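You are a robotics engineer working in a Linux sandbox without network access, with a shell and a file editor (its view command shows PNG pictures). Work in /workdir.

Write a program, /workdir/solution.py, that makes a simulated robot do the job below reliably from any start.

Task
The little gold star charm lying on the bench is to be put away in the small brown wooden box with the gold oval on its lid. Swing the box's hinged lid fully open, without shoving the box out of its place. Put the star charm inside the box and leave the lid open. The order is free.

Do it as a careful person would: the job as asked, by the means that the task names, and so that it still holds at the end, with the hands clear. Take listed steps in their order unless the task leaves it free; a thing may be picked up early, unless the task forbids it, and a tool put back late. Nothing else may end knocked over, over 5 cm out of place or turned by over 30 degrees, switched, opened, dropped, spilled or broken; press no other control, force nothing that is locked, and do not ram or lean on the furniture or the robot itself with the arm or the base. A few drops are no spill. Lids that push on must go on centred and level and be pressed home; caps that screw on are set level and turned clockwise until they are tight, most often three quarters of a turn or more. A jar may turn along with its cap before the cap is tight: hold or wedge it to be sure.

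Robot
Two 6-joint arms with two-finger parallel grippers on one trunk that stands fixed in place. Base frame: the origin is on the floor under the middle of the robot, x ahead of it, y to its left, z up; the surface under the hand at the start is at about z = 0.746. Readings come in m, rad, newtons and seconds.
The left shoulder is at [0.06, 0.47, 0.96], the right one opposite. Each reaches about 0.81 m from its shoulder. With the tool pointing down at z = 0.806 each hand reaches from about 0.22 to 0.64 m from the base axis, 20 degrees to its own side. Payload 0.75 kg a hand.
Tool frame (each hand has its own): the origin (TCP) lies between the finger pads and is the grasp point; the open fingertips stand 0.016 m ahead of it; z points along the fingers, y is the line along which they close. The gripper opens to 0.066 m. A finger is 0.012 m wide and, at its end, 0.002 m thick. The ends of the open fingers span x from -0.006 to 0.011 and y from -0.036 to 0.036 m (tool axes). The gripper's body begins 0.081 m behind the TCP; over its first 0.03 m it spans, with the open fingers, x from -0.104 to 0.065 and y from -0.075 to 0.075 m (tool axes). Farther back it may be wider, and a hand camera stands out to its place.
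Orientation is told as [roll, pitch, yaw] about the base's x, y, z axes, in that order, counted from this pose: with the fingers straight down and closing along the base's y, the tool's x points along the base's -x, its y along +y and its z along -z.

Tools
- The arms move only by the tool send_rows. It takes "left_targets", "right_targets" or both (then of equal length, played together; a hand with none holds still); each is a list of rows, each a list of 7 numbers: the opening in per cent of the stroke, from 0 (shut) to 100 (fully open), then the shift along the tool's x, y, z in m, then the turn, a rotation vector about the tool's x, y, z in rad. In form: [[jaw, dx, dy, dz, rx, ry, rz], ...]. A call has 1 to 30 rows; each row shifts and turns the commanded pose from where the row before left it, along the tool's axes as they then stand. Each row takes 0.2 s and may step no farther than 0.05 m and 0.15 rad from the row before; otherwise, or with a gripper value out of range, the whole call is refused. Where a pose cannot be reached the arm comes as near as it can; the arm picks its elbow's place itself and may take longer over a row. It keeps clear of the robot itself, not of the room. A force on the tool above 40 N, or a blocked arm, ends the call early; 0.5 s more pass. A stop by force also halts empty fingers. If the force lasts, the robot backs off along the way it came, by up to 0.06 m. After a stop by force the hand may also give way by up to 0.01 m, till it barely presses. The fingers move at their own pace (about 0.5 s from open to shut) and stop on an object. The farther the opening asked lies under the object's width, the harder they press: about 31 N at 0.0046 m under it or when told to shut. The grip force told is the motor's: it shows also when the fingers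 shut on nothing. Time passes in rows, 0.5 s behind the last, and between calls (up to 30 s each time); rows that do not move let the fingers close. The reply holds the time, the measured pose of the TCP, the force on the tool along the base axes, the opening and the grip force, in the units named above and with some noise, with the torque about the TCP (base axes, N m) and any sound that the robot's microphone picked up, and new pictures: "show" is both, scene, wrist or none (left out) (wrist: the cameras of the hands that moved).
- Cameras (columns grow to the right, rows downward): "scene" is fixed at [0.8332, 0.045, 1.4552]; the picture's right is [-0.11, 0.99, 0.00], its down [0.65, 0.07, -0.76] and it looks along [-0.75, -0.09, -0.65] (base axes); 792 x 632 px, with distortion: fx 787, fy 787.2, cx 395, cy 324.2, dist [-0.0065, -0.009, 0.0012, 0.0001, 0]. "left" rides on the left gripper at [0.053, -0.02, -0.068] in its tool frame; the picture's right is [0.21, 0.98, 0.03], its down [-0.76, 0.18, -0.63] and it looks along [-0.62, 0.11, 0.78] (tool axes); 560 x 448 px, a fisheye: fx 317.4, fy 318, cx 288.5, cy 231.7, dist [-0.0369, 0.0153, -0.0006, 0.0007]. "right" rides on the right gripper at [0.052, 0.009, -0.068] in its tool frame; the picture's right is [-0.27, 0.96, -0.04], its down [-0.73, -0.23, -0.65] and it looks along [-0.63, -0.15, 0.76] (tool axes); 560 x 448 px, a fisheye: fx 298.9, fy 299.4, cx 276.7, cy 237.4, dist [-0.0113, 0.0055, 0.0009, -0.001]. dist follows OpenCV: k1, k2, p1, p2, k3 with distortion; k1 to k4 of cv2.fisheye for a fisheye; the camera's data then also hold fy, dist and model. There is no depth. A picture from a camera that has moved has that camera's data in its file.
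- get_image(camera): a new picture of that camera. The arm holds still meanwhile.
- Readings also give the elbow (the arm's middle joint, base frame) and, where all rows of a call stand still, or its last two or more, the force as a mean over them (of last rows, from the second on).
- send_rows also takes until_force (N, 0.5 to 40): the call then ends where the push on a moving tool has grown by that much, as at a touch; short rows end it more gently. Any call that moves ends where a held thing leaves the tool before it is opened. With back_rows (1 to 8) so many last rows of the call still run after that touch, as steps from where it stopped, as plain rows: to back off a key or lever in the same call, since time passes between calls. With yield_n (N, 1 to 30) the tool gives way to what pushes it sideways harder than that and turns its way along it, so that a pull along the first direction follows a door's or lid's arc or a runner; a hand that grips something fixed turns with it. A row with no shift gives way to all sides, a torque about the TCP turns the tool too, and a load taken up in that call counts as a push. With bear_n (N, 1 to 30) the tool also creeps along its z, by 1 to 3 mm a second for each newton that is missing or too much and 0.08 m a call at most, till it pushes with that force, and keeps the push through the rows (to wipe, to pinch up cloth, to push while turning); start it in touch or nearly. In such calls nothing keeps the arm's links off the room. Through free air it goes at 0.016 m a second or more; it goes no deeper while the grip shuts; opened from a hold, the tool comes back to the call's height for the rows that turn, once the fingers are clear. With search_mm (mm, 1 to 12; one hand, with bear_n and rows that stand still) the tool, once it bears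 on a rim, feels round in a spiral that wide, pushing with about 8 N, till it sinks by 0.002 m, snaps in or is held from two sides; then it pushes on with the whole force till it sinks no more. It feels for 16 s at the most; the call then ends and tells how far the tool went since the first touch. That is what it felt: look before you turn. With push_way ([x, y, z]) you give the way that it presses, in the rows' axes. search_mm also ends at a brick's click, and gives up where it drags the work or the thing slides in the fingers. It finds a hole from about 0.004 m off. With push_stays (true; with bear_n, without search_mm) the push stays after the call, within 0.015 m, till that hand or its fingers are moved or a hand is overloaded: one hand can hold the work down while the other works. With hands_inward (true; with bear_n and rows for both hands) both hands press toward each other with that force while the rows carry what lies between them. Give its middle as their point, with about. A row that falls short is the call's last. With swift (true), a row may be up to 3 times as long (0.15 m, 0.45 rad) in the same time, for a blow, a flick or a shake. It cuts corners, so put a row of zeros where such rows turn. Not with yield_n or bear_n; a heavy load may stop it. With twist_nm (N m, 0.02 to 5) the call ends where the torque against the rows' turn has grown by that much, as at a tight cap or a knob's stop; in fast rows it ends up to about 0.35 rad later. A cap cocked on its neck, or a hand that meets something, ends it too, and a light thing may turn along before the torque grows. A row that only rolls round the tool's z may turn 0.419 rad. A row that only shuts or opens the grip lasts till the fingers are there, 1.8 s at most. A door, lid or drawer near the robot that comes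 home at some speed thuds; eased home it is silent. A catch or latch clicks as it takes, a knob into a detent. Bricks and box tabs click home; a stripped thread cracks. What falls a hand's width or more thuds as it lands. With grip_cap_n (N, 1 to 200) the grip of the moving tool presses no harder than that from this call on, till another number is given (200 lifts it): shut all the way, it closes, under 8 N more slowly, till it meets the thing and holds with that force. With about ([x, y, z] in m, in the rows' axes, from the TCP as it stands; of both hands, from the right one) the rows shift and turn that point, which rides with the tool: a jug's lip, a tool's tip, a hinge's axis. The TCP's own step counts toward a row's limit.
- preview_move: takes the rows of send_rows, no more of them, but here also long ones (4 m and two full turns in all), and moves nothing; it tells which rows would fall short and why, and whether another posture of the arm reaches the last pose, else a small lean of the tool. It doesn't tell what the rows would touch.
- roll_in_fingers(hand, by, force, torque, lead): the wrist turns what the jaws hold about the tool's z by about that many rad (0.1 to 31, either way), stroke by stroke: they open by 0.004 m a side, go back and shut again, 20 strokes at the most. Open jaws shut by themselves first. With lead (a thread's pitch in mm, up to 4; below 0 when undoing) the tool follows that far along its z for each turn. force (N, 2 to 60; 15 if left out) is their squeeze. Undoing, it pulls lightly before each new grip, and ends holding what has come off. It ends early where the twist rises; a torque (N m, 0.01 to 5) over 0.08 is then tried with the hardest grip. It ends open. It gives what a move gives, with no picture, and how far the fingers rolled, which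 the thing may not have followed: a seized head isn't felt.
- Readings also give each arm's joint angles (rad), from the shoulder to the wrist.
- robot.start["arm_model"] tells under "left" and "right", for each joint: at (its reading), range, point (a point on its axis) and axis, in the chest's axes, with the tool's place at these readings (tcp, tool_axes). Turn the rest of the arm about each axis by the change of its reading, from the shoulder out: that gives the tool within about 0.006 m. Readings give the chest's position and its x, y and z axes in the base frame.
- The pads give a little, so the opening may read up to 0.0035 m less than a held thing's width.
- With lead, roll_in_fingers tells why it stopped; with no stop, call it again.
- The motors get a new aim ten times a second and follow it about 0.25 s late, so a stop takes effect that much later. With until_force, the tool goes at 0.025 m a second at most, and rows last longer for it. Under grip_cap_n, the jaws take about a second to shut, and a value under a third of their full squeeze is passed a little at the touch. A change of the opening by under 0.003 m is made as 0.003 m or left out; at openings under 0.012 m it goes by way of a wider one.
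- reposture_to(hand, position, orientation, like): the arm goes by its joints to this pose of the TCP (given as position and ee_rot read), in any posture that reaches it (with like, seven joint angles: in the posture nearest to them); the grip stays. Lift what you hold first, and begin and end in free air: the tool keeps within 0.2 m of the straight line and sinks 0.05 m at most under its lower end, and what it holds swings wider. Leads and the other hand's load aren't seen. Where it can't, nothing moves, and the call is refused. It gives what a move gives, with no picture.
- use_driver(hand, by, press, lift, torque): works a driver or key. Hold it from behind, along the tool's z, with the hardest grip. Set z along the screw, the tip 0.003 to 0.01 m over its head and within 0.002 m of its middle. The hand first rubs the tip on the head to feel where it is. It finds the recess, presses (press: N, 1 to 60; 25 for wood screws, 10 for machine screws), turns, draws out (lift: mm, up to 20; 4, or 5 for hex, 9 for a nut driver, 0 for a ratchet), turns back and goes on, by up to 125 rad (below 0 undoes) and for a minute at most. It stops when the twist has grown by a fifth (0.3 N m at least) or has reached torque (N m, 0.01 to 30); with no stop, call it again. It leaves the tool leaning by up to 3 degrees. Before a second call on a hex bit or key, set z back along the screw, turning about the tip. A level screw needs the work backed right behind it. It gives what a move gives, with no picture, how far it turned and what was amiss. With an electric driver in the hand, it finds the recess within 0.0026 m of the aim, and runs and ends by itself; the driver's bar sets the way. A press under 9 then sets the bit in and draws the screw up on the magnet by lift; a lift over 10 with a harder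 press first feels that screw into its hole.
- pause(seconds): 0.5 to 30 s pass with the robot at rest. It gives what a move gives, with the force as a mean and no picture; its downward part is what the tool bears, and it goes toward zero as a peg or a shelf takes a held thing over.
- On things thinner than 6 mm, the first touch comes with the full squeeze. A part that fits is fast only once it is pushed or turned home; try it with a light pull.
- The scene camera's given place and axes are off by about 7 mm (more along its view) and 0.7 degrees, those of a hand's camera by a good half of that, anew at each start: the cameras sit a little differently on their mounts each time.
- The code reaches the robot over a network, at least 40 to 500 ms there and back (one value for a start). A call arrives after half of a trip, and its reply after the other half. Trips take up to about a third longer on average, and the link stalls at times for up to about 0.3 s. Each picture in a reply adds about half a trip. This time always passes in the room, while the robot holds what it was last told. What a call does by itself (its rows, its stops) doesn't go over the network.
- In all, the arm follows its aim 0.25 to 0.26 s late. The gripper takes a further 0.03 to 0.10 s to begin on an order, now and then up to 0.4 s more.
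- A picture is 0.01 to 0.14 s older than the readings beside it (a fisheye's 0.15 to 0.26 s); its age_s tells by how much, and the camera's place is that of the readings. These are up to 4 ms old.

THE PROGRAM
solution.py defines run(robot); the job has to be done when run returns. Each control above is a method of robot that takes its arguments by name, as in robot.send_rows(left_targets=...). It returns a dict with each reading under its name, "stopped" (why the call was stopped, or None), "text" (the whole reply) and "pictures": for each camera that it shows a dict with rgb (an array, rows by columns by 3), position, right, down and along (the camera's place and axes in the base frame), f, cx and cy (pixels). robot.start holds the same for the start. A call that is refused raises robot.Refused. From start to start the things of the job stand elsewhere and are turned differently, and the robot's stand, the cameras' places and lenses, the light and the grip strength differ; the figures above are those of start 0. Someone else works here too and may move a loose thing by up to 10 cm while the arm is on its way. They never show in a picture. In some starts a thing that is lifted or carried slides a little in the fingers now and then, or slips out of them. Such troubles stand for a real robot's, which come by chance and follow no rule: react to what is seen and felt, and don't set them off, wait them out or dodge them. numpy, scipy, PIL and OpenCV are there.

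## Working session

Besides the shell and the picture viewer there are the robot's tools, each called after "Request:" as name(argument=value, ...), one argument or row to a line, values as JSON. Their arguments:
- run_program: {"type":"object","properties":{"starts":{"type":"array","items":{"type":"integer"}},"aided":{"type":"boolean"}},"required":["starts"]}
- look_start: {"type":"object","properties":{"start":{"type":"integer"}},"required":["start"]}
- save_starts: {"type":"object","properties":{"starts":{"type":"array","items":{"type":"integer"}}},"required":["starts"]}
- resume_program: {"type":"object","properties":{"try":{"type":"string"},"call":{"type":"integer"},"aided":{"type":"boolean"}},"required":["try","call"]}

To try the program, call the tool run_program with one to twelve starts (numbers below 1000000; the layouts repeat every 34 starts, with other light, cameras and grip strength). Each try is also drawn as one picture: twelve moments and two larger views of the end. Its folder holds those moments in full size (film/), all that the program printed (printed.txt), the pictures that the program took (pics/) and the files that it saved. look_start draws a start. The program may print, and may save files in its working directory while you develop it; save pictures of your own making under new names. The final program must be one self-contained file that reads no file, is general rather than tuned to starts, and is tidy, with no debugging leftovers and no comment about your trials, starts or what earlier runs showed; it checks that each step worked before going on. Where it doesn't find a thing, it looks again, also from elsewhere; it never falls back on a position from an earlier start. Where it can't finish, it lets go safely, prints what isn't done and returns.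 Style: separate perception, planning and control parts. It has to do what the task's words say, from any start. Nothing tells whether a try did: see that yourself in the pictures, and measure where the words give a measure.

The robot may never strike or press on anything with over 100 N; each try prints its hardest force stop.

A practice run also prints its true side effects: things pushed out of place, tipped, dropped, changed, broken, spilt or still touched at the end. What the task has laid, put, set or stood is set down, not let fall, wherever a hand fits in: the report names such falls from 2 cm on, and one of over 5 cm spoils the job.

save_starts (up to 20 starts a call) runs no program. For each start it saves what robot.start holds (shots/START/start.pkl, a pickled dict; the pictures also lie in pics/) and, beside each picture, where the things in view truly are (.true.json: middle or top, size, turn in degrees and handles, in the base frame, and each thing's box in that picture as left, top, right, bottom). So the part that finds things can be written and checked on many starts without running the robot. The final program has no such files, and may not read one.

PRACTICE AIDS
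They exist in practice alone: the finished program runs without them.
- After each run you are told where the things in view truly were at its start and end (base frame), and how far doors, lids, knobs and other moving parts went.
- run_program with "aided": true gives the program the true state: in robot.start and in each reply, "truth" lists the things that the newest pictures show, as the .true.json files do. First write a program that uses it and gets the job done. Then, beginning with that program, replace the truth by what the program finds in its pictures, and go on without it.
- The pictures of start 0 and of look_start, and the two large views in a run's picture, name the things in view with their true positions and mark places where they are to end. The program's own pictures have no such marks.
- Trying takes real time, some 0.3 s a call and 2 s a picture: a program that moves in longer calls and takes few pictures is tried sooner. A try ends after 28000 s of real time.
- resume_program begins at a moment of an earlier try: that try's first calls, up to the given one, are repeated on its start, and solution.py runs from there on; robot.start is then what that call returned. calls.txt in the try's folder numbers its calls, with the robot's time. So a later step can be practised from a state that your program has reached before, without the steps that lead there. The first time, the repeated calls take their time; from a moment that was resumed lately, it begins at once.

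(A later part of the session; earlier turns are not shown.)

```bash
cd /workdir && sed -n 1060,1640p solution.py
```

```text
    def pose(self, box, angle):
        """The hand's pose at this angle of the lid."""
        axes = turn([0, self.begin - angle, 0]) @ turn([self.slant, 0, 0]) @ turn([0, self.lean, 0])
        axes = box.pose.axes @ axes @ tool_axes([self.camera_side, 0, 0], -UP)
        return Pose(replace(box, angle=angle).lid.to_world(PINCH) + axes @ [0.001 * self.camera_side, 0, 0.003], axes)

    def awkwardness(self):
        """Slanted jaws hold worse, and fingers square to the lid may graze its front edge."""
        return 25 * self.slant ** 2 + 12 * max(0.0, 0.5 - self.lean - self.begin) ** 2 + 0.5 * (self.camera_side < 0)


def strokes(hands, begin, ends):
    leans = [lean for lean in np.arange(-0.3, 1.06, 0.125) if 0.15 < lean + begin < 2.2]
    for hand, side, slant, lean, end in itertools.product(hands, (1, -1), (0, -0.15, 0.15, -0.3, 0.3), leans, ends):
        yield Stroke(hand, side, slant, lean, begin, end)


def plan_stroke(models, box, poses):
    """The next stroke toward the lid's stop: a long one, by a hand that has little to turn from its pose."""
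    way = FULLY_OPEN - box.angle

    def stages(stroke):
        on_arc = [stroke.pose(box, angle) for angle in np.linspace(stroke.begin, stroke.end, 4)]
        return on_arc + [backed_off(on_arc[0], APPROACH), backed_off(on_arc[-1], APPROACH)]

    def effort(stroke):
        to_turn = np.linalg.norm(rotvec_of(poses[stroke.hand].axes.T @ stroke.pose(box, box.angle).axes))
        return (max(models[stroke.hand].strain(pose) + lean_of(pose) ** 2 for pose in stages(stroke))
                + stroke.awkwardness() + 0.7 * way / (stroke.end - stroke.begin) + 0.1 * to_turn)

    def tightness(stroke):
        return max(cramping(models[stroke.hand], pose, TAB_OPENING, box) for pose in stages(stroke))

    return cheapest(strokes(models, box.angle, box.angle + way / np.array([1, 2, 3, 5])), effort, tightness)[0]


@dataclass(frozen=True)
class Straddle:
    """A wide grip with one finger on the tab and the other's tip on a side wall of the box.

    Twisting it lifts the lid out of its catch, with no pull on the box. The fingers' ends are too close
    together for it, so they reach well below the tab, which thus meets a wider gap.
    """
    hand: str
    camera_side: int
    wall: int    # the side of the box, along its y
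    lean: float  # of the fingers' rear edges, toward the box's front

    def pose(self, box, entered=1.0, aside=0.0, up=0.0):
        """The hand's pose in the grip; or swung in only by a share, with the wall's finger aside and up from there."""
        rear = 2 if self.camera_side > 0 else 1
        stand_off = 0.0079 + max(-0.028 * self.lean, 0.006 * self.lean)  # keeps the tab's finger off the box's front
        swing, upright_edge = entered * stand_off / STROKE - 0.01, np.arctan(abs(FINGER_FLARE[rear, 0])) + 0.02
        axes = Rotation.from_euler("ZXY", [self.wall * swing, self.wall * (0.09 - 2 * up), upright_edge]).as_matrix()
        axes = turn([0, self.lean, 0]) @ axes @ tool_axes([self.camera_side, 0, 0], -UP)
        corner = finger_section(STROKE, -self.wall * self.camera_side, 0)[rear] - FINGERTIP
        out = (1 - entered) * stand_off + 0.0036 * (1 - entered) ** 2
        place = (WALL_TOUCH + [out, aside, up + 0.03 * self.lean]) * [1, self.wall, 1]
        return box.pose @ Pose(place - axes @ corner, axes)

    def before_box(self, box, up):
        return self.pose(box, 0.0, -0.002 - 0.2 * min(up, 0.03), up)

    def way_in(self, box):
        """The one finger comes to lean on the tab, then the other swings in around the box's corner."""
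        return [self.pose(box, 0.0, 0.0035), self.pose(box, 0.5, 0.0035), self.pose(box, 1.0, 0.0025)]

    def axis(self, box):
        return -self.wall * box.front

    def wall_finger(self, pose):
        return pose.to_world([0, -self.wall * self.camera_side * STROKE / 2, 0])

    def twisted(self, box, pose, angle):
        return pose.turned_about(self.wall_finger(pose), angle * self.axis(box))

    def twist_of(self, pose):
        """How far the tab's finger has been turned up above the other."""
        return np.arcsin(self.wall * self.camera_side * pose.axes[2, 1])

    def swung_out(self, box, pose):
        """Turned about the tab till the other finger is off the wall."""
        return pose.turned_about(box.tab, min(-0.15, 0.4 * self.lean - 0.15) * self.wall * UP)

    def way_out(self, box, pose):
        """From wherever the grip has got to: off the wall, off the tab, and up."""
        drift = pose.to_world(self.pose(box).to_local(box.tab)) - box.tab
        off_wall = self.way_in(box)[0].shifted(level(drift) + max(drift[2], 0.002) * UP)
        away = 0.012 * box.front - 0.007 * self.wall * box.side
        above = self.before_box(box, 0.055).shifted(level(drift) + away / 3)
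        return [off_wall, off_wall.shifted(away + 0.003 * UP), above]


@dataclass(frozen=True)
class Hold:
    """Shut fingertips set on the lid just in front of the hinge, where pressing holds the box but not the lid."""
    hand: str
    axes: np.ndarray
    end: int  # of the hinge, along the box's y

    def pose(self, box):
        corners = (np.vstack([finger_section(0, side, 0) for side in (-1, 1)]) - FINGERTIP) @ self.axes.T
        lowest = np.average(corners, axis=0, weights=np.exp(-corners[:, 2] / 0.0005))
        return Pose(box.lid.to_world([0.006, 0.05 * self.end, LID[1][2]]) - lowest, self.axes)


def firmest_press(joints):
    """The most force (N) to press down with, such that friction on top of it stays under the robot's limit."""
    friction = 8 + 10 / np.sin(joints[2] / 2 + 1e-6)
    return float(np.sqrt(np.clip((FORCE_LIMIT - 2) ** 2 - friction ** 2, 0, HOLDING_FORCE ** 2)))


def straddle_options(model, box, wall):
    """The straddles that this arm can make, each with its cost."""
    for side, lean in itertools.product((1, -1), STRADDLE_LEANS):
        straddle = Straddle(model.hand, side, wall, lean)
        pose = straddle.pose(box)
        stages = [straddle.before_box(box, APPROACH), pose, straddle.twisted(box, pose, MOST_TWIST)]
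        strain = max(map(model.strain, stages))
        if np.isfinite(strain):
            stretch = max(0.0, STRETCHED - model.joints_for(pose)[2])
            awkwardness = 100 * stretch ** 2 + 12 * abs(lean) + 40 * lean ** 2
            yield strain + awkwardness + cramping(model, pose, STROKE, box), straddle


def hold_options(model, box, end):
    """The holds that this arm can make, each with its cost."""
    for axes in leaning_axes((0, 0.2, 0.4, 0.6, 0.8, 1.0)):
        hold = Hold(model.hand, axes, end)
        pose = hold.pose(box)
        strain = max(model.strain(pose), model.strain(pose.shifted(APPROACH * UP)))
        if np.isfinite(strain):
            weakness = HOLDING_FORCE - firmest_press(model.joints_for(pose))
            no_room_to_press = 2 * crowding(model.clearance(pose, 0, [PLATFORM]), 0.06)  # the aim lies that far below
            yield strain + lean_of(pose) ** 2 + 0.4 * weakness + no_room_to_press + cramping(model, pose, 0, box), hold


def plan_unlatch(models, box):
    """A straddle for one hand and a hold for the other, clear of each other; None if there are none."""
    pairs, bulk = [], {}
    for twister, wall in itertools.product(HANDS, (1, -1)):
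        twists = list(straddle_options(models[twister], box, wall))
        bulk.update({straddle: models[twister].blocks(straddle.pose(box), STROKE) for _, straddle in twists})
        pairs += itertools.product(twists, hold_options(models[other_hand(twister)], box, -wall) if twists else [])

    def closeness(pair):
        (_, straddle), (_, hold) = pair
        return crowding(models[hold.hand].clearance(hold.pose(box), 0, bulk[straddle]), 0.025)

    pair, _ = cheapest(pairs, lambda pair: pair[0][0] + pair[1][0], closeness)
    return pair and (pair[0][1], pair[1][1])


# ---- the star

STAR_OPENINGS = (0.044, 0.034)
GRIP_LEANS = np.linspace(-0.6, 0.75, 10)  # beyond these, the camera or the gripper's housing would meet the bench
STAR_WIDTH = 0.0245
STAR_HOVER, BOX_HOVER = 0.09, 0.062
LOW_CARRY, HIGH_CARRY = 0.025, 0.1  # over bare bench, and over whatever may stand on it


def way_up(pose, bench_z):
    """Back along the fingers and on up, till the fingertips are clear of the things on the bench."""
    lack = max(0.0, bench_z + HIGH_CARRY - pose.origin[2])
    clear = backed_off(pose, 0.8 * lack)
    return [clear, clear.shifted((pose.origin[2] + lack - clear.origin[2]) * UP)]


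def plan_carry(model, start, goal, obstacles, pictures):
    """Poses that lead to the goal and keep the held star low: from higher up it would bounce far if it slipped.

    The first obstacle is the bench. None if there is no way.
    """
    bench_z = obstacles[0].high[2]
    up, down = way_up(start, bench_z), way_up(goal, bench_z)[::-1]
    route = plan_route(model, up[-1], down[0], STAR_WIDTH, obstacles)
    if route is None:
        return None
    stops = [start, *up, *map(model.pose_at, route), *down, goal]
    poses = [pose for a, b in zip(stops, stops[1:]) for pose in between(a, b, 0.02)]
    footprint = plane_grid([-0.024] * 2, [0.024] * 2, 0.0, 0.006).reshape(-1, 3)
    ease = easiness(model, start, goal, STAR_WIDTH, obstacles[1:])

    def is_free(pose):
        points = np.vstack([pose.origin + footprint, pose.to_world(model.hand_points(STAR_OPENINGS[0]))]) - 0.015 * UP
        exposed = points[:, 2] < max(bench_z + HIGH_CARRY, pose.origin[2])
        exposed &= np.linalg.norm(points - start.origin, axis=1) > 0.025  # where the pictures still show the star
        return (model.leeway(model.joints_for(pose)).min() > 0.12 and ease(pose) > 0.7
                and (pose.origin[2] > bench_z + HIGH_CARRY or unproven(pictures, points[exposed]) < 0.03))

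    def lowest(pose):
        z = pose.origin[2]
        levels = np.arange(bench_z + LOW_CARRY, z, 0.012)[::-1]
        return min(itertools.takewhile(lambda low: is_free(pose.shifted((low - z) * UP)), levels), default=z)

    heights = minimum_filter1d(maximum_filter1d([lowest(pose) for pose in poses], 11), 9)  # no brief dips
    way = [start]
    for pose, z in zip(poses, heights):
        pose = pose.shifted(min(0.0, z - pose.origin[2]) * UP)
        if np.linalg.norm(way[-1].step_to(pose)) > 0.01:
            way.append(pose)
    return way[1:-1] + [goal]


@dataclass(frozen=True)
class Grip:
    """One finger on a point of the star, the other in the notch across from it, both down on the bench."""
    hand: str
    corner: int  # of the star's outline, toward which the tool's y points
    lean: float  # about the line between the fingers
    opening: float
    skew: float = 0.0  # off the corner
    cant: float = 0.0  # which raises one finger a little

    def pose(self, star):
        yaw = star.yaw + self.corner * POINT_TO_POINT / 2 + self.skew
        axes = turn(yaw * UP) @ tool_axes([0, 1, 0], [self.cant, 0, -1]) @ turn([0, self.lean, 0])
        lowest_edge, toward_point = 0.005 * np.tanh(2.5 * axes[2, 0]), 0.002 * (-1) ** self.corner
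        depth = (STAR_HEIGHT - abs(self.cant) * self.opening) / 2
        return Pose(star.middle - depth * UP + axes @ [lowest_edge, toward_point, 0], axes)

    def star_in_hand(self):
        return self.pose(Star(np.zeros(3), 0.0)).inverse()

    def way_up(self, star):
        return way_up(self.pose(star), star.middle[2])

    def likeness(self, other):
        """1 for the same grip, 0 for a quite different one."""
        return max(0.0, 1 - abs(self.lean - other.lean)) * (self.hand == other.hand and self.corner == other.corner)

    def effort(self, model, star):
        strain = model.strain(self.pose(star))
        if np.isinf(strain):
            return strain
        strain = max(strain, *map(model.strain, self.way_up(star)))
        awkwardness = 2.5 * self.lean ** 2 + 15 * abs(self.skew) + 45 * abs(self.cant)
        return strain + awkwardness + 80 * (STAR_OPENINGS[0] - self.opening)

    def room(self, model, star, box):
        solid = [PLATFORM, *box.blocks().values(), *(Block(box.pose, *part) for part in CRANK)]
        return min(model.clearance(pose, self.opening, solid) for pose in [self.pose(star), *self.way_up(star)])

    def risk(self, model, star, box, pictures):
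        """A cost for coming near the box, its crank or the platform, or where other things may stand."""
        pose = self.pose(star)
        points = pose.to_world(model.hand_points(self.opening))
        low = points[points[:, 2] < star.middle[2] + 0.1]
        in_sweep = Block(box.pose, *CRANK_SWEEP).distance(low).min() < 0.004
        doubt = 0.3 * lowness(model, pose, box) + 10 * unproven(pictures, low)
        return crowding(self.room(model, star, box) - 0.003, 0.02) + 2 * in_sweep + doubt


def best_grip(model, star, box, pictures, failed=()):
    """This hand's best grip on the star, rather unlike those that have failed, and its cost."""
    def best_of(*choices):
        grips = [Grip(model.hand, *how) for how in itertools.product(range(10), GRIP_LEANS, *choices)]
        return cheapest(grips, lambda grip: grip.effort(model, star) + sum(map(grip.likeness, failed)) ** 2,
                        lambda grip: grip.risk(model, star, box, pictures))

    plain, cost = best_of(STAR_OPENINGS)
    return (plain, cost) if plain else best_of(STAR_OPENINGS[1:], (-0.21, 0, 0.21), (-0.1, 0, 0.1))


def plan_grip(models, star, box, pictures, failed, relay_cost):
    """The best grip on the star, counting what it then takes to get it into the box."""
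    direct = {hand: plan_release(model, box.opened, None)[1] for hand, model in models.items()}
    grips = {hand: best_grip(model, star, box, pictures, failed) for hand, model in models.items()}
    hand, _ = cheapest(HANDS, lambda hand: grips[hand][1],
                       lambda hand: min(direct[hand], relay_cost + direct[other_hand(hand)]))
    return hand and grips[hand][0]


def lid_would_bar(models, star, box, pictures):
    """Whether the star will be far harder to take once the lid is open."""
    now, later = (min(best_grip(model, star, state, pictures)[1] for model in models.values())
                  for state in (box, box.opened))
    return later > now + 3


def plan_relay(models, grip, box, pictures):
    """Where to lay the held star for the hand that best reaches into the box."""
    giver, taker = models[grip.hand], min(models.values(), key=lambda model: plan_release(model, box, None)[1])

    def as_laid(spot):
        return min((Star(spot, yaw) for yaw in np.arange(12) * np.pi / 6),
                   key=lambda star: grip.effort(giver, star) + crowding(room(grip.pose(star)), 0.05))

    def room(pose):
        return min(o.distance(pose.to_world(giver.bulk[::7])).min() for o in obstacles_with(box)[1:]) - 0.01

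    def rough_cost(star):
        outward = unit(level(star.middle - taker.shoulder))
        taking = min(taker.strain(Pose(star.middle, tool_axes(-outward, lean * outward - UP))) + 2.5 * lean ** 2
                     for lean in (0, 0.3, 0.6))
        around = star.middle + np.vstack([star_outline(), 3 * star_outline()])
        return grip.effort(giver, star) + taking + 15 * unproven(pictures, around)

    def risks(star):
        risk = grip.risk(giver, star, box, pictures)
        return risk if np.isinf(risk) else risk + 0.5 * best_grip(taker, star, box, pictures)[1]

    spots = plane_grid([0.25, -0.21], [0.425, 0.21], box.pose.origin[2] + STAR_HEIGHT / 2, 0.035).reshape(-1, 3)
    return cheapest(map(as_laid, spots), rough_cost, risks)[0]


def inner_obstacles(box):
    """The walls, the figure and the lid, in the box's frame."""
    low, high = BODY
    walls = [Block(WORLD, *corners) for gap in np.diag(high - low - WALL)[:2]
             for corners in ((low, high - gap), (low + gap, high))]
    blocks = Box(WORLD, box.angle).blocks()
    return walls + [Block(WORLD, *FIGURE), blocks["lid"], blocks["tab"]]


def plan_release(model, box, held):
    """The hand's pose, in the box's frame, that brings the star nearest to the floor beside the figure, and its cost.

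    The jaws stand across the box and lean away from the lid. held is the star's pose in the hand, if known.
    """
    obstacles = inner_obstacles(box)
    star = (held or WORLD).to_world(np.vstack([star_outline() + side * STAR_HEIGHT / 2 * UP for side in (-1, 1)]))
    hand = model.hand_points(STAR_WIDTH + 0.003)
    points = np.vstack([hand[hand[:, 2] > -0.135], *(star - back * UP for back in np.linspace(0, 0.036, 5))])
    margins = 0.015 * np.linalg.norm(points, axis=1)
    spots = np.array(list(itertools.product(np.linspace(-0.018, -0.003, 4), (0.029, 0.033, 0.036),
                                            FLOOR + np.linspace(0.008, 0.017, 4))))
    best_spots = {}

    def pose_of(option, spot):
        end, forward, sideways, roll = option
        return Pose(spot * [1, end, 1], tool_axes(heading(roll), [-forward, sideways, -1]))

    def effort(option):
        pose = box.pose @ pose_of(option, spots.mean(0))
        return max(model.strain(pose), model.strain(backed_off(pose, BOX_HOVER)))

    def tightness(option):
        placed = pose_of(option, np.zeros(3)).to_world(points) + spots[:, None] * [1, option[0], 1]
        near = np.min([obstacle.distance(placed.mean(0)) for obstacle in obstacles], axis=0) < 0.02
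        clearances = np.min([(o.distance(placed[:, near]) - margins[near]).min(1) for o in obstacles], axis=0)
        gaps = placed[..., 2].min(1) - FLOOR
        costs = [crowding(clearance, 0.007) + max(130 * gap, -600 * gap) for clearance, gap in zip(clearances, gaps)]
        best_spots[option] = spots[np.argmin(costs)]
        return min(costs) + cramping(model, box.pose @ pose_of(option, best_spots[option]), STAR_WIDTH, box)

    rolls = [side * np.pi / 2 + more for side in (-1, 1) for more in np.linspace(-0.5, 0.5, 5)]
    options = itertools.product((-1, 1), (0.22, 0.32, 0.42, 0.52), np.linspace(-0.6, 0.6, 9), rolls)
    best, cost = cheapest(options, effort, tightness)
    return best and pose_of(best, best_spots[best]), cost


# =================================================================== control

# Per joint: how far the aim leads it on average, and how much more or less when it moves up or down.
OFFSET = np.array([0.0, -0.0065, -0.0005, 0.0, 0.0, 0.0])
PLAY = np.array([0.003, 0.0175, 0.0075, 0.004, 0.004, 0.0035])
STIFFNESS = np.array([200, 225, 300, 65, 80, 15])
SWAY = np.array([0.008, 0.012, 0.026, 0.02, 0.02, 0.02])
STRAIGHT = 0.43  # the elbow's reading below which the arm is about straight
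REST_POSTURE = [0.1, -0.15, 0.0, 1.75, 0.0, 1.55, 0.1]  # either arm's readings in its rest pose
TOOL_DOWN = np.diag([-1.0, 1.0, -1.0])  # the tool's axes from which its orientation is counted
AIM_NOISE = np.array([0.0005] * 3 + [0.0045] * 3)  # of the pose that the motors are told


class Setback(Exception):
    """A step has not worked."""


class Impasse(Setback):
    """A step has failed in a way that trying again is unlikely to mend."""


class NoWay(Setback):
    """A hand cannot get to its goal without coming too near to something."""


class Friction:
    """A Kalman filter over the joints' offset and play, which change as the arm moves."""

    def __init__(self):
        self.state = np.r_[OFFSET, PLAY]
        self.covariance = self.doubt = np.diag(np.r_[0.4 * PLAY, 0.25 * PLAY] ** 2)

    def lead(self, way):
        return self.state[:6] + way * self.state[6:]

    def learn(self, way, lead, distance, noise):
        self.covariance = self.covariance + min(1.0, distance / 1.5) * (self.doubt - self.covariance)
        moved = way != 0
        slopes = np.hstack([np.eye(6), np.diag(way)])[moved]
        noise = (noise + np.diag(0.06 * PLAY) ** 2)[np.ix_(moved, moved)]
        gain = self.covariance @ slopes.T @ np.linalg.inv(slopes @ self.covariance @ slopes.T + noise)
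        self.state = self.state + gain @ (lead - self.lead(way))[moved]
        self.covariance = self.covariance - gain @ slopes @ self.covariance


class Arm:
    """Moves one soft arm accurately, by leading each joint by what its friction takes."""

    def __init__(self, robot, hand, arms):
        self.robot, self.hand, self.arms = robot, hand, arms
        self.width = self.opening = robot.start[hand + "_width"]
        picture = Picture(robot.start["pictures"][hand])
        picture = picture.seen_from(self._tool(robot.start).inverse() @ picture.pose)
        self.camera, _ = fit_camera_mount(picture, self.width)
        self.model = ArmModel(robot.start, hand, self.camera.origin)
        self.aim = self.joints = self.model.inverse(self._tool(robot.start) @ TIP_IN_TOOL)
        self.elbow = robot.start[hand + "_joint angles"][3]
        self.friction = Friction()

    @property
    def pose(self):
        return self.model.pose_at(self.joints)

    def blocks(self):
        return self.model.blocks(self.pose, self.width)

    def _tool(self, reply):
        axes = Rotation.from_euler("xyz", reply[self.hand + "_ee_rot"]).as_matrix() @ TOOL_DOWN
        return Pose(np.array(reply[self.hand + "_position"]), axes)

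    def read(self, reply):
        """Take in a reply; False if the robot has given up this hand's aim."""
        self.joints = self.model.inverse(self._tool(reply) @ TIP_IN_TOOL)
        self.width, self.load = reply[self.hand + "_width"], np.array(reply[self.hand + "_force"])
        self.torque = np.array(reply[self.hand + "_wrist_torque"])
        self.elbow = reply[self.hand + "_joint angles"][3]
        self.stop = reply["stopped"] or ""
        kept = not self.stop and f"{self.hand} hand out of reach" not in reply["text"]
        if not kept:
            self.aim = self.joints
        return kept

    def _share(self, reply):
        """Let both arms read a reply; False if this one's aim has been given up."""
        return {hand: arm.read(reply) for hand, arm in self.arms.items()}[self.hand]

    def _rows(self, aims):
        """The rows that lead the joints through these aims and let them come to rest, call by call."""
        tools = [self.model.forward(aim) @ TIP_IN_TOOL.inverse() for aim in [self.aim, *aims, aims[-1]]]
        tools = tools[:1] + [pose for a, b in zip(tools, tools[1:]) for pose in between(a, b, 0.049, 0.149)]
        steps = [a.inverse() @ b for a, b in zip(tools, tools[1:])]
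        jaw = min(100.0, 100 * self.opening / STROKE)
        rows = [np.r_[jaw, step.origin, rotvec_of(step.axes)].tolist() for step in steps]
        return [{self.hand + "_targets": rows[first:first + 30]} for first in range(0, len(rows), 30)]

    def _play(self, aims, **options):
        """Lead the joints through these aims; False if the robot stops short."""
        for rows in self._rows(aims):
            try:
                reply = self.robot.send_rows(**rows, **options)
            except self.robot.Refused as refusal:
                raise Setback(f"a move of the {self.hand} hand was refused: {refusal}") from refusal
            if not self._share(reply):
                if not self.stop:  # out of reach: the aim stays ahead of the joints
                    self.aim = self.joints + np.clip(aims[-1] - self.joints, *map(self.friction.lead, (-1, 1)))
                return False
        self.aim = aims[-1]
        return True

    def _send(self, aims, **options):
        """Play the aims. Go on after a stop for mere friction, in a stretched arm, or for a thing that is let go."""
        for _ in range(5):
            if self._play(aims, **options):
                return
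            mere_friction = "force" in self.stop and self.joints[2] < STRETCHED
            let_go = "left the tool" in self.stop and self.opening > 0
            if not (mere_friction or let_go):
                break
            aims = aims[np.linalg.norm(np.array(aims) - self.joints, axis=1).argmin():]
        raise Setback(f"the {self.hand} hand was stopped: {self.stop or 'out of reach'}")

    def _aim_noise(self, joints):
        """The covariance of the joints' aims."""
        root = np.linalg.solve(self.model.slopes(joints), np.diag(AIM_NOISE))
        return root @ root.T

    def follow(self, route, free=True):
        """Go through these joint angles. A free move, touching nothing, also tells the joints' friction."""
        route = np.vstack([self.joints, route])
        steps = np.diff(route, axis=0)
        ways = np.sign(np.vstack([steps[0], steps]))
        self._send(route + self.friction.lead(ways))
        noise = self._aim_noise(self.joints)
        last_stretch = (steps * np.cumprod(ways[:0:-1] == ways[-1], axis=0)[::-1]).sum(0)
        clear = free & (last_stretch ** 2 > 2 * np.diag(noise))
        self.friction.learn(ways[-1] * clear, self.aim - self.joints, np.abs(steps[:, :5]).sum(0).max(), noise)

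    def limber(self):
        """Sway a little, to learn the joints' friction in this posture."""
        sway = np.array([[1, -1, -1, 1, 1, 1], [0, 0, -2, 0, 2, 0], [-1, 1, -1, 1, 1, -1], [0] * 6]) * SWAY
        for joints in self.joints + sway:
            self.follow([joints])

    def glide(self, poses, step=0.01, free=True):
        """Go in straight lines through these poses, by this much in each row."""
        stops = [self.pose, *poses]
        route = [self.model.joints_for(pose) for a, b in zip(stops, stops[1:]) for pose in between(a, b, step, 0.06)]
        least = min(0.0, self.model.leeway(self.joints).min())
        if min(self.model.leeway(joints).min() for joints in route) < least:
            raise Setback(f"the {self.hand} hand cannot reach that far")
        self.follow(route, free)

    def settle(self, pose, tolerance=0.0013):
        for _ in range(4):
            off = self.pose.inverse() @ pose
            if np.abs(off.origin).max() < tolerance and np.linalg.norm(rotvec_of(off.axes)) < 0.03:
                return
            self.glide([pose])

    def fold(self):
        """Rows could buckle a straight arm the wrong way, so it goes to its rest pose by its joints."""
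        rest = rest_pose(self.model)
        position = (rest @ TIP_IN_TOOL.inverse()).origin.tolist()
        with suppress(self.robot.Refused):
            reply = self.robot.reposture_to(hand=self.hand, position=position, orientation=[0, 0, 0], like=REST_POSTURE)
            self.aim = self.model.inverse(rest)
            self._share(reply)

    def travel(self, goal, obstacles):
        if self.elbow < STRAIGHT and UNSEEN_BENCH.distance(self.pose.origin) > 0.05:
            self.fold()
        route = plan_route(self.model, self.pose, goal, max(self.width, self.opening), obstacles)
        if route is None:
            raise NoWay(f"the {self.hand} hand finds no free way")
        self.follow(route)

    def carry(self, goal, obstacles, pictures):
        way = plan_carry(self.model, self.pose, goal, obstacles, pictures)
        if way is None:
            raise NoWay(f"the {self.hand} hand finds no free way for the star")
        self.glide(way, 0.02)

    def _wind_up(self, force, torque=(0, 0, 0)):
        """How far the aim has to lie beyond the joints for the fingertips to bear with this force and torque."""
        return np.r_[force, torque] @ self.model.slopes(self.joints) / STIFFNESS

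    def _ease_to(self, aim):
        """Go to this aim, or as far toward it as the robot allows, which keeps even the aim clear of itself."""
        for change in np.outer([1, 0.5, 0.25], aim - self.aim):
            aims = np.linspace(self.aim, self.aim + change, int(np.abs(change).max() / 0.025) + 2)[1:]
            if "fall short" not in self.robot.preview_move(**self._rows(aims)[0])["text"]:
                return self._send(aims)

    def urge(self, start, goal, force, torque):
        """Go on from about the start to the goal, bearing on the work with this force and torque."""
        joints = self.model.joints_for(goal)
        way = np.clip((joints - self.model.joints_for(start)) / 0.002, -1, 1)
        self._ease_to(joints + self.friction.lead(way) + self._wind_up(force, torque))

    def relax(self):
        self._ease_to(self.joints + self.friction.lead(0))

    def bear_down(self, force, way):
        """Press this way on what the fingertips touch, till the motors tell this downward force."""
        height = self.pose.origin[2]
        for _ in range(6):
            missing = force - self.load[2]
            if missing < 3:
                break
            self._ease_to(self.aim + self._wind_up(min(10.0, 0.7 * missing) * way))
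            if self.pose.origin[2] < height - 0.01:
                raise Setback(f"nothing bears the {self.hand} hand")

    def touch_down(self, pose):
        """Lower the fingertips, from just above this pose, till something bears them."""
        self.settle(pose.shifted(0.008 * UP))
        give = max(0.003, self.model.slopes(self.joints)[2] @ self._wind_up(4 * UP))  # more than friction explains
        for depth in np.arange(-0.002, 0.022 + give, 0.004):
            before = self.pose.origin[2]
            self.glide([pose.shifted(-depth * UP)], 0.003, free=False)
            sunk, lag = before - self.pose.origin[2], self.pose.origin[2] - pose.origin[2] + depth
            if (sunk < 0.002 and lag > give) or (self.load[2] > 17 and lag > 0.0015):
                break
        else:
            raise Setback(f"the {self.hand} hand does not feel the bench")
        touch = self.pose
        self.relax()
```

```bash
cd /workdir && sed -n 1640,2115p solution.py
```

```text
        self.relax()
        if self.pose.origin[2] > touch.origin[2] + 0.001:
            self.glide([touch], 0.002, free=False)

    def set_jaws(self, opening, force=200):
        self.opening = opening
        self._send([self.aim], grip_cap_n=force)

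    def look(self):
        picture = Picture(self.robot.get_image(camera=self.hand)["pictures"][self.hand])
        picture.hidden = finger_mask(picture.seen_from(self.camera), self.width)
        return picture.seen_from(self.pose @ TIP_IN_TOOL.inverse() @ self.camera)


LIKELY_AJAR, SURELY_AJAR = np.radians(4), np.radians(6)
WIDE_GAPE = 0.75  # darker and higher than the seam of a shut lid looks in any light
OPEN_FROM, STILL_OPEN_FROM = np.radians(97.5), np.radians(95)
TAB_GRIP, GENTLE_GRIP, STAR_GRIP = 5, 8, 6
FIRST_TORQUE, MOST_TORQUE = 2.2, 3.0
ATTEMPTS = 16


class Job:
    """The steps of the job; each raises a Setback where its check fails."""

    def __init__(self, robot):
        self.robot, self.arms = robot, {}
        for hand in HANDS:
            self.arms[hand] = Arm(robot, hand, self.arms)
        self.models = {hand: arm.model for hand, arm in self.arms.items()}
        self.tracker = BoxTracker(self.models)
        self.album = deque(maxlen=8)  # the latest pictures that show much of the bench
        self.box_lost = True
        self.lid_open = self.stowed = False
        self.latched, self.shut_gape = True, None
        self.twists = 0   # tries at the catch so far
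        self.straddle = None  # the one that a hand is in
        self.relay_cost = 6.0  # of passing the star to the other hand
        self.star = None  # where it lies on the bench, if known
        self.star_checks = 3  # left to see whether it lies in the lid's way
        self.grip = None  # how it is held, if it is
        self.grips_tried = []  # since it was last held
        self.taken = None  # where it was picked up, unless it has been seen on the bench since

    @property
    def box(self):
        return self.tracker.box

    def advance(self):
        """Do the next thing that is missing."""
        if self.box_lost:
            self.locate_box()
        elif self.grip:
            self.deliver_star()
        elif not (self.lid_open or self.star_goes_first()):
            self.open_lid()
        elif self.star:
            self.pick_star()
        else:
            self.locate_star()

    def undone(self):
        checks = {"the lid is not fully open": self.lid_open, "the star is not in the box": self.stowed}
        return [lack for lack, done in checks.items() if not done]

    def recover(self):
        """Draw the hands back from whatever they are close to, and see whether the star is still held."""
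        with suppress(Setback):
            if self.straddle:
                self.leave_straddle()
        for arm in self.arms.values():
            with suppress(Setback):
                if self.carries(arm):
                    arm.set_jaws(0, STAR_GRIP)
            if self.carries(arm) and arm.width < STAR_WIDTH / 2:
                self.grip = None
            with suppress(Setback):
                if self.box and arm.model.clearance(arm.pose, arm.width, obstacles_with(self.box)) < 0.015:
                    arm.glide([backed_off(arm.pose, 0.05)], 0.005, free=False)

    def finish(self):
        """Put back what is still held and take the hands away."""
        for _ in range(3):
            try:
                if self.grip:
                    self.lay_star_down(self.taken)
                return self.park_all()
            except Setback:
                self.recover()

    # ---- getting about

    def carries(self, arm):
        return self.grip is not None and self.grip.hand == arm.hand

    def obstacles(self, arm):
        return obstacles_with(self.box) + self.arms[other_hand(arm.hand)].blocks()

    def travel(self, arm, goal, opening=None):
        if self.carries(arm):
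            return arm.carry(goal, self.obstacles(arm), self.album)
        arm.opening = arm.opening if opening is None else opening
        arm.travel(goal, self.obstacles(arm))

    def park(self, hand, make_way=True):
        """Take a hand aside; the other one first, if that stands in its way."""
        arm = self.arms[hand]
        if np.linalg.norm(arm.pose.origin - rest_pose(arm.model).origin) < 0.05:
            return
        try:
            self.travel(arm, rest_pose(arm.model))
        except NoWay:
            if not make_way:
                raise
            self.park(other_hand(hand), False)
            self.park(hand, False)

    def park_all(self):
        for hand in sorted(HANDS, key=lambda hand: -self.arms[hand].pose.origin[2]):
            self.park(hand)

    def take_turn(self, hand):
        """The arm of this hand, with its joints' zeros known and the other one out of its way."""
        if hand not in self.tracker.calibrated:
            self.survey_box(hand)
        self.park(other_hand(hand))
        return self.arms[hand]

    def nearest_hand(self):
        return min(HANDS, key=lambda hand: np.linalg.norm(self.arms[hand].pose.origin - self.box.pose.origin))

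    def home_in(self, arm, goal_of, far, near, opening, look):
        """Go to goal_of(far), then to goal_of(near), with a look from each that keeps the goal up to date."""
        planned = goal_of(0)
        self.travel(arm, goal_of(far), opening)
        for approach in (arm.limber, lambda: arm.settle(goal_of(near), 0.003)):
            approach()
            look()
            change = planned.step_to(goal_of(0))
            if np.linalg.norm(change[:3]) > 0.03 or np.linalg.norm(change[3:]) > 0.2:
                raise Setback("the work is not where it was")

    # ---- looking

    def view_from_above(self, arm, target, distance, side=UP):
        """Bring the camera over the target; False if it cannot get there."""
        self.park(other_hand(arm.hand))
        for factor in (1, 1.4, 2):
            view = plan_view(arm.model, target, factor * distance, side, self.obstacles(arm))
            if view:
                self.travel(arm, view, STROKE)
                return True
        return False

    def scene_view(self):
        picture = Picture(self.robot.get_image(camera="scene")["pictures"]["scene"])
        return picture if self.box_lost else aligned_with(picture, self.box)

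    def overviews(self):
        """Pictures of the bench, as the arms stand and with the arms out of the way."""
        for clear_view in (lambda: None, self.park_all):
            clear_view()
            pictures = [self.scene_view(), *(arm.look() for arm in self.arms.values())]
            self.album.extend(pictures)
            yield from pictures

    def close_views(self):
        """Pictures of the bench from above, part after part."""
        for hand, x, y in itertools.product(HANDS, (0.27, 0.43), (0.3, 0.15, 0.0)):
            arm = self.arms[hand]
            if self.view_from_above(arm, np.array([x, y * np.sign(arm.model.shoulder[1]), BENCH_Z]), 0.2):
                self.album.append(arm.look())
                yield self.album[-1]

    def locate_box(self):
        for seen in filter(None, map(discover_box, itertools.chain(self.overviews(), self.close_views()))):
            self.tracker.restart(seen)
            with suppress(Setback):
                self.survey_box(self.grip.hand if self.grip else HANDS[int(seen.pose.origin[1] < 0)])
                self.latched = self.box.angle < LIKELY_AJAR
                return
        raise Impasse("the box is nowhere to be seen")

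    def survey_box(self, hand, aside=0.0):
        arm, box = self.arms[hand], self.box
        side = box.pose.axes @ [0.25 * np.sin(box.angle), aside, 1]
        if not self.view_from_above(arm, box.pose.to_world([0, 0, 0.07]), 0.11, side):
            raise Setback(f"the {hand} hand cannot look at the box")
        self.album.append(self.sight_box(arm, 0.04, either_way=True))

    def sight_box(self, arm, lid_doubt=0.02, either_way=False):
        """Bring the box's place up to date from a new picture, which is returned."""
        picture = arm.look()
        if self.carries(arm) and not either_way and len(box_edges(picture, self.box).points) < 36:
            return picture  # right over the box, too little of its outline shows
        spread = box_spread(0.012 if arm.hand in self.tracker.calibrated else 0.07, lid_doubt)
        seen = refind_box(picture, self.box, spread)
        self.box_lost = seen is None
        if self.box_lost:
            raise Setback("the box is not in sight")
        seen = right_way_round(picture, seen, spread, trust=0.1) if either_way else seen
        self.tracker.update(arm.hand, arm.joints, seen)
        self.lid_open = seen.angle > (STILL_OPEN_FROM if self.lid_open else OPEN_FROM)
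        return picture.seen_from(self.box.pose @ seen.pose.inverse() @ picture.pose)

    # ---- the lid

    def open_lid(self):
        if self.latched and not self.has_come_ajar():
            self.unlatch()
        else:
            self.latched = False
            self.swing_lid()

    def has_come_ajar(self):
        """Compare the box's front with how it first looked: out of its catch, the lid stands a little ajar."""
        hand, view = plan_front_view(self.models, self.box) or (None, None)
        if hand is None:
            raise Impasse("no hand can look at the box's front")
        arm = self.take_turn(hand)
        self.travel(arm, view, STROKE)
        gape = slit_depth(self.sight_box(arm, 0.04, either_way=True), self.box) + 3 * self.box.angle
        self.shut_gape = self.shut_gape or gape
        return gape > min(self.shut_gape + 0.17, WIDE_GAPE) or self.box.angle > SURELY_AJAR

    def unlatch(self):
        """One hand holds the box down while the other lifts the lid out of its catch."""
        for hand in set(HANDS) - self.tracker.calibrated:
            self.survey_box(hand)
        self.tracker.box = replace(self.box, angle=0.0)
        plan = plan_unlatch(self.models, self.box)
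        if plan is None:
            raise Impasse("the hands cannot both reach the box")
        straddle, hold = plan
        twister, holder = self.arms[straddle.hand], self.take_turn(hold.hand)
        self.home_in(holder, lambda up: hold.pose(self.box).shifted(up * UP), 0.05, 0.012, 0,
                     lambda: self.sight_box(holder, 0.003))
        self.home_in(twister, lambda up: straddle.before_box(self.box, up), 0.055, 0.036 - 0.03 * straddle.lean, STROKE,
                     lambda: self.sight_box(twister, 0.003))
        twister.glide([straddle.before_box(self.box, 0.003)], 0.005)
        self.sight_box(twister, 0.003)
        self.take_straddle(twister, straddle)
        with self.holding_down(holder, hold) as press:
            self.twist_lid_up(twister, straddle, press)
            self.leave_straddle()

    @contextmanager
    def holding_down(self, arm, hold):
        """Press the box on the bench meanwhile. Should it rear up, it is brought down before it is let go."""
        def press():
            arm.bear_down(firmest_press(arm.joints), 0.1 * self.box.front - UP)

        arm.settle(hold.pose(self.box).shifted(0.006 * UP), 0.002)
        arm.glide([hold.pose(self.box).shifted(-0.003 * UP)], 0.002, free=False)
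        touch = arm.pose
        press()
        try:
            yield press
        finally:
            front = self.box.front
            ahead = max(0.001, 0.003 - (touch.origin - arm.pose.origin) @ front)
            arm.urge(arm.pose, touch.shifted(ahead * front), 2 * front - 15 * UP, np.zeros(3))
            arm.relax()
            arm.glide([arm.pose.shifted(0.03 * UP)], 0.005, free=False)

    def tab_height(self, arm):
        return fit_box(arm.look(), self.box, box_spread(0.005, 0.04)).tab[2]

    def leave_straddle(self):
        straddle, self.straddle = self.straddle, None
        arm = self.arms[straddle.hand]
        arm.set_jaws(STROKE)
        arm.glide(straddle.way_out(self.box, arm.pose), 0.004, free=False)

    def take_straddle(self, arm, straddle):
        arm.settle(straddle.before_box(self.box, 0.003), 0.0015)
        self.straddle = straddle
        arm.glide(straddle.way_in(self.box), 0.003)
        arm.set_jaws(STROKE - 0.01, GENTLE_GRIP)
        self.sight_box(arm, 0.003)
        too_far_out = (straddle.wall_finger(arm.pose) - straddle.wall_finger(straddle.pose(self.box))) @ self.box.front
        if arm.width < STROKE - 0.005 or too_far_out > 0.004:
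            raise Setback("the fingers have missed the box")

    def twist_lid_up(self, twister, straddle, press):
        """Twist till the tab has risen. The jaws may wedge by then, so they swing off the wall while still twisting."""
        box, axis = self.box, straddle.axis(self.box)
        sideways, swing = straddle.wall * box.side, straddle.wall * UP
        most_torque, rise = min(MOST_TORQUE, FIRST_TORQUE + 0.4 * self.twists), 0.0026 + 0.0015 * self.twists
        lift = min(4.0, 2.0 + self.twists) * UP
        self.twists += 1
        twister.set_jaws(STROKE - 0.01)
        grip, height = twister.pose, self.tab_height(twister)
        angle = torque = 0.0
        for _ in range(15):
            twister.urge(*(straddle.twisted(box, grip, angle + step) for step in (0, 0.012)),
                         lift - 2 * sideways, np.clip(torque - 0.2, 0.2, most_torque - 0.6) * axis + 0.3 * swing)
            press()
            angle, torque = straddle.twist_of(twister.pose) - straddle.twist_of(grip), -twister.torque @ axis
            if (torque > most_torque or angle > MOST_TWIST or twister.width > STROKE + 0.0005
                    or (angle > 0.03 and self.tab_height(twister) > height + rise)):
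                break
        twister.set_jaws(STROKE)
        if twister.width > STROKE + 0.0001 or -twister.torque @ axis > 1.0:
            twister.urge(twister.pose, straddle.swung_out(box, twister.pose),
                         UP + 3 * sideways - 2 * box.front, 1.0 * axis - 0.5 * swing)

    def swing_lid(self):
        """Pinch the tab and carry the lid along its arc for one stroke."""
        stroke = plan_stroke(self.models, self.box, {hand: arm.pose for hand, arm in self.arms.items()})
        if stroke is None:
            raise Impasse("no hand reaches the lid's tab")
        arm = self.take_turn(stroke.hand)
        self.home_in(arm, lambda back: backed_off(stroke.pose(self.box, self.box.angle), back), APPROACH, 0.015,
                     TAB_OPENING, lambda: self.sight_box(arm))
        box, self.box_lost = self.box, True
        try:
            arm.glide([stroke.pose(box, box.angle)], 0.004, free=False)
            arm.set_jaws(0, TAB_GRIP)
            if arm.width < 0.012:
                raise Setback("the fingers have missed the tab")
            self.carry_lid(arm, stroke)
        finally:
            arm.set_jaws(TAB_OPENING)
            arm.glide([backed_off(arm.pose, APPROACH)])
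        self.lid_open = box.angle > STILL_OPEN_FROM  # a second stroke to the stop is judged more mildly
        self.sight_box(arm, 0.1)

    def carry_lid(self, arm, stroke):
        """The last few degrees are measured out by eye, since going past the lid's stop would tip the box."""
        box = self.box
        grip = stroke.pose(box, box.angle).inverse() @ arm.pose
        pause = max(box.angle, min(stroke.end, STILL_OPEN_FROM))
        arm.glide([stroke.pose(box, angle) @ grip for angle in np.arange(pause, box.angle - 1e-6, -0.05)[::-1]])
        if pause < stroke.end:
            seen = fit_box(arm.look(), replace(box, angle=pause), box_spread(0.03, 0.06))
            rest = stroke.end - 0.008 - np.clip(seen.angle, pause - 0.06, pause + 0.06)
            arm.glide([stroke.pose(box, rest) @ stroke.pose(box, 0.0).inverse() @ arm.pose], 0.002)
        self.tracker.box = replace(box, angle=stroke.end)

    # ---- the star

    def star_goes_first(self):
        """Whether the star has to be moved before the open lid bars the way to it. This is asked up to three times."""
        if self.star_checks == 0:
            return False
        earlier = (picture if picture.fisheye else aligned_with(picture, self.box) for picture in list(self.album))
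        pictures = self.overviews() if self.taken else earlier
        star = self.star or next(filter(None, (star_on_bench(picture, self.box) for picture in pictures)), None)
        barred = star is not None and lid_would_bar(self.models, star, self.box, self.album)
        self.star, self.star_checks = (star, self.star_checks - 1) if barred else (None, 0)
        return barred

    def locate_star(self):
        """See whether the star lies in the box; if not, find it on the bench."""
        if self.taken and self.look_into_box(0.0):
            return
        misled = len(self.grips_tried) % 3 == 2  # from afar, something else may look like the star
        for thorough in (misled, not misled):
            for picture in self.close_views() if thorough else self.overviews():
                self.star = star_on_bench(picture, self.box)
                if self.star:
                    self.taken = None
                    return
            if self.taken and not thorough and (self.look_into_box(0.5) or self.look_into_box(-0.5)):
                return
        raise Impasse("the star is nowhere to be seen")

    def look_into_box(self, aside):
        self.survey_box(self.nearest_hand(), aside)
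        self.stowed = star_in_box(self.album[-1], self.box)
        return self.stowed

    def sight_star(self, arm):
        self.album.append(arm.look())
        self.star = refind_star(self.album[-1], self.star)
        if self.star is None:
            raise Setback("the star is not in sight")

    def check_room(self, arm, grip):
        self.sight_star(arm)
        if grip.room(arm.model, self.star, self.box) < 0:
            raise Setback("there is no room for this grip on the star")

    def pick_star(self):
        grip = plan_grip(self.models, self.star, self.box, self.album, self.grips_tried, self.relay_cost)
        if grip is None:
            self.star = None
            raise Impasse("no hand reaches the star")
        self.grips_tried.append(grip)
        arm = self.take_turn(grip.hand)
        self.home_in(arm, lambda back: backed_off(grip.pose(self.star), back), STAR_HOVER, 0.03, grip.opening,
                     lambda: self.check_room(arm, grip))
        self.stand_astride_star(arm, grip)
        arm.set_jaws(0, STAR_GRIP)
        if abs(arm.width - STAR_WIDTH) > 0.006:
            arm.set_jaws(grip.opening)
            raise Setback("the fingers have missed the star")
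        self.grip, self.grips_tried, self.star, self.taken = grip, [], None, self.star

    def stand_astride_star(self, arm, grip):
        """Set the fingertips on the bench, which tells its true height, with the star right between them."""
        miss = np.zeros(3)
        for _ in range(4):
            goal = grip.pose(self.star).shifted(-0.7 * level(miss))
            arm.touch_down(goal)
            miss = arm.pose.origin - goal.origin
            self.star = replace(self.star, middle=self.star.middle + miss * UP)
            self.sight_star(arm)
            along, across, _ = np.abs(arm.pose.to_local(grip.pose(self.star).origin))
            if along < 0.0028 * np.cos(grip.lean) and across < 0.3 * (grip.opening - STAR_WIDTH):
                return
            arm.glide([arm.pose.shifted(0.012 * UP)], 0.004, free=False)
        raise Setback("the fingers do not get astride the star")

    def deliver_star(self):
        """Set the held star down in the box; or on the bench, till the lid is open or for the other hand."""
        arm = self.arms[self.grip.hand]
        self.check_held(arm)
        if not self.lid_open:
            return self.pass_star_on()
        release, cost = plan_release(arm.model, self.box, self.grip.star_in_hand())
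        _, others_cost = plan_release(self.models[other_hand(arm.hand)], self.box, None)
        if cost >= self.relay_cost + others_cost:
            self.relay_cost *= 4
            return self.pass_star_on()
        self.park(other_hand(arm.hand))
        self.home_in(arm, lambda back: backed_off(self.box.pose @ release, back), BOX_HOVER, 0.04, 0,
                     lambda: self.sight_box(arm))
        goal = self.box.pose @ release
        arm.settle(backed_off(goal, 0.022))
        self.check_held(arm)
        arm.glide([goal], 0.003, free=False)
        arm.set_jaws(arm.width + 0.0055)
        self.grip = None
        arm.glide([backed_off(goal, back) for back in (0.03, BOX_HOVER)], 0.006, free=False)

    def check_held(self, arm):
        if arm.width < STAR_WIDTH / 2:
            raise Setback("the star has slipped out")

    def pass_star_on(self):
        place = plan_relay(self.models, self.grip, self.box.opened, self.album)
        if place is None:
            raise Setback("there is no free spot for the star")
        self.lay_star_down(place)

    def lay_star_down(self, place):
        grip, arm = self.grip, self.arms[self.grip.hand]
        self.park(other_hand(arm.hand))
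        self.travel(arm, backed_off(grip.pose(place), 0.035))
        arm.limber()
        self.check_held(arm)
        arm.touch_down(grip.pose(place))
        arm.set_jaws(grip.opening)
        self.grip, self.star = None, place
        arm.glide(grip.way_up(place))


def run(robot):
    job = Job(robot)
    setbacks = 0
    for _ in range(4 * ATTEMPTS):
        if not job.undone() or setbacks >= ATTEMPTS:
            break
        try:
            job.advance()
        except Setback as setback:
            print(f"Setback: {setback}.")
            setbacks += 4 if isinstance(setback, Impasse) else 1
            job.recover()
    job.finish()
    if job.undone():
        print(f"Not done: {' and '.join(job.undone())}.")
    else:
        print("The lid is open and the star lies in the box.")
```

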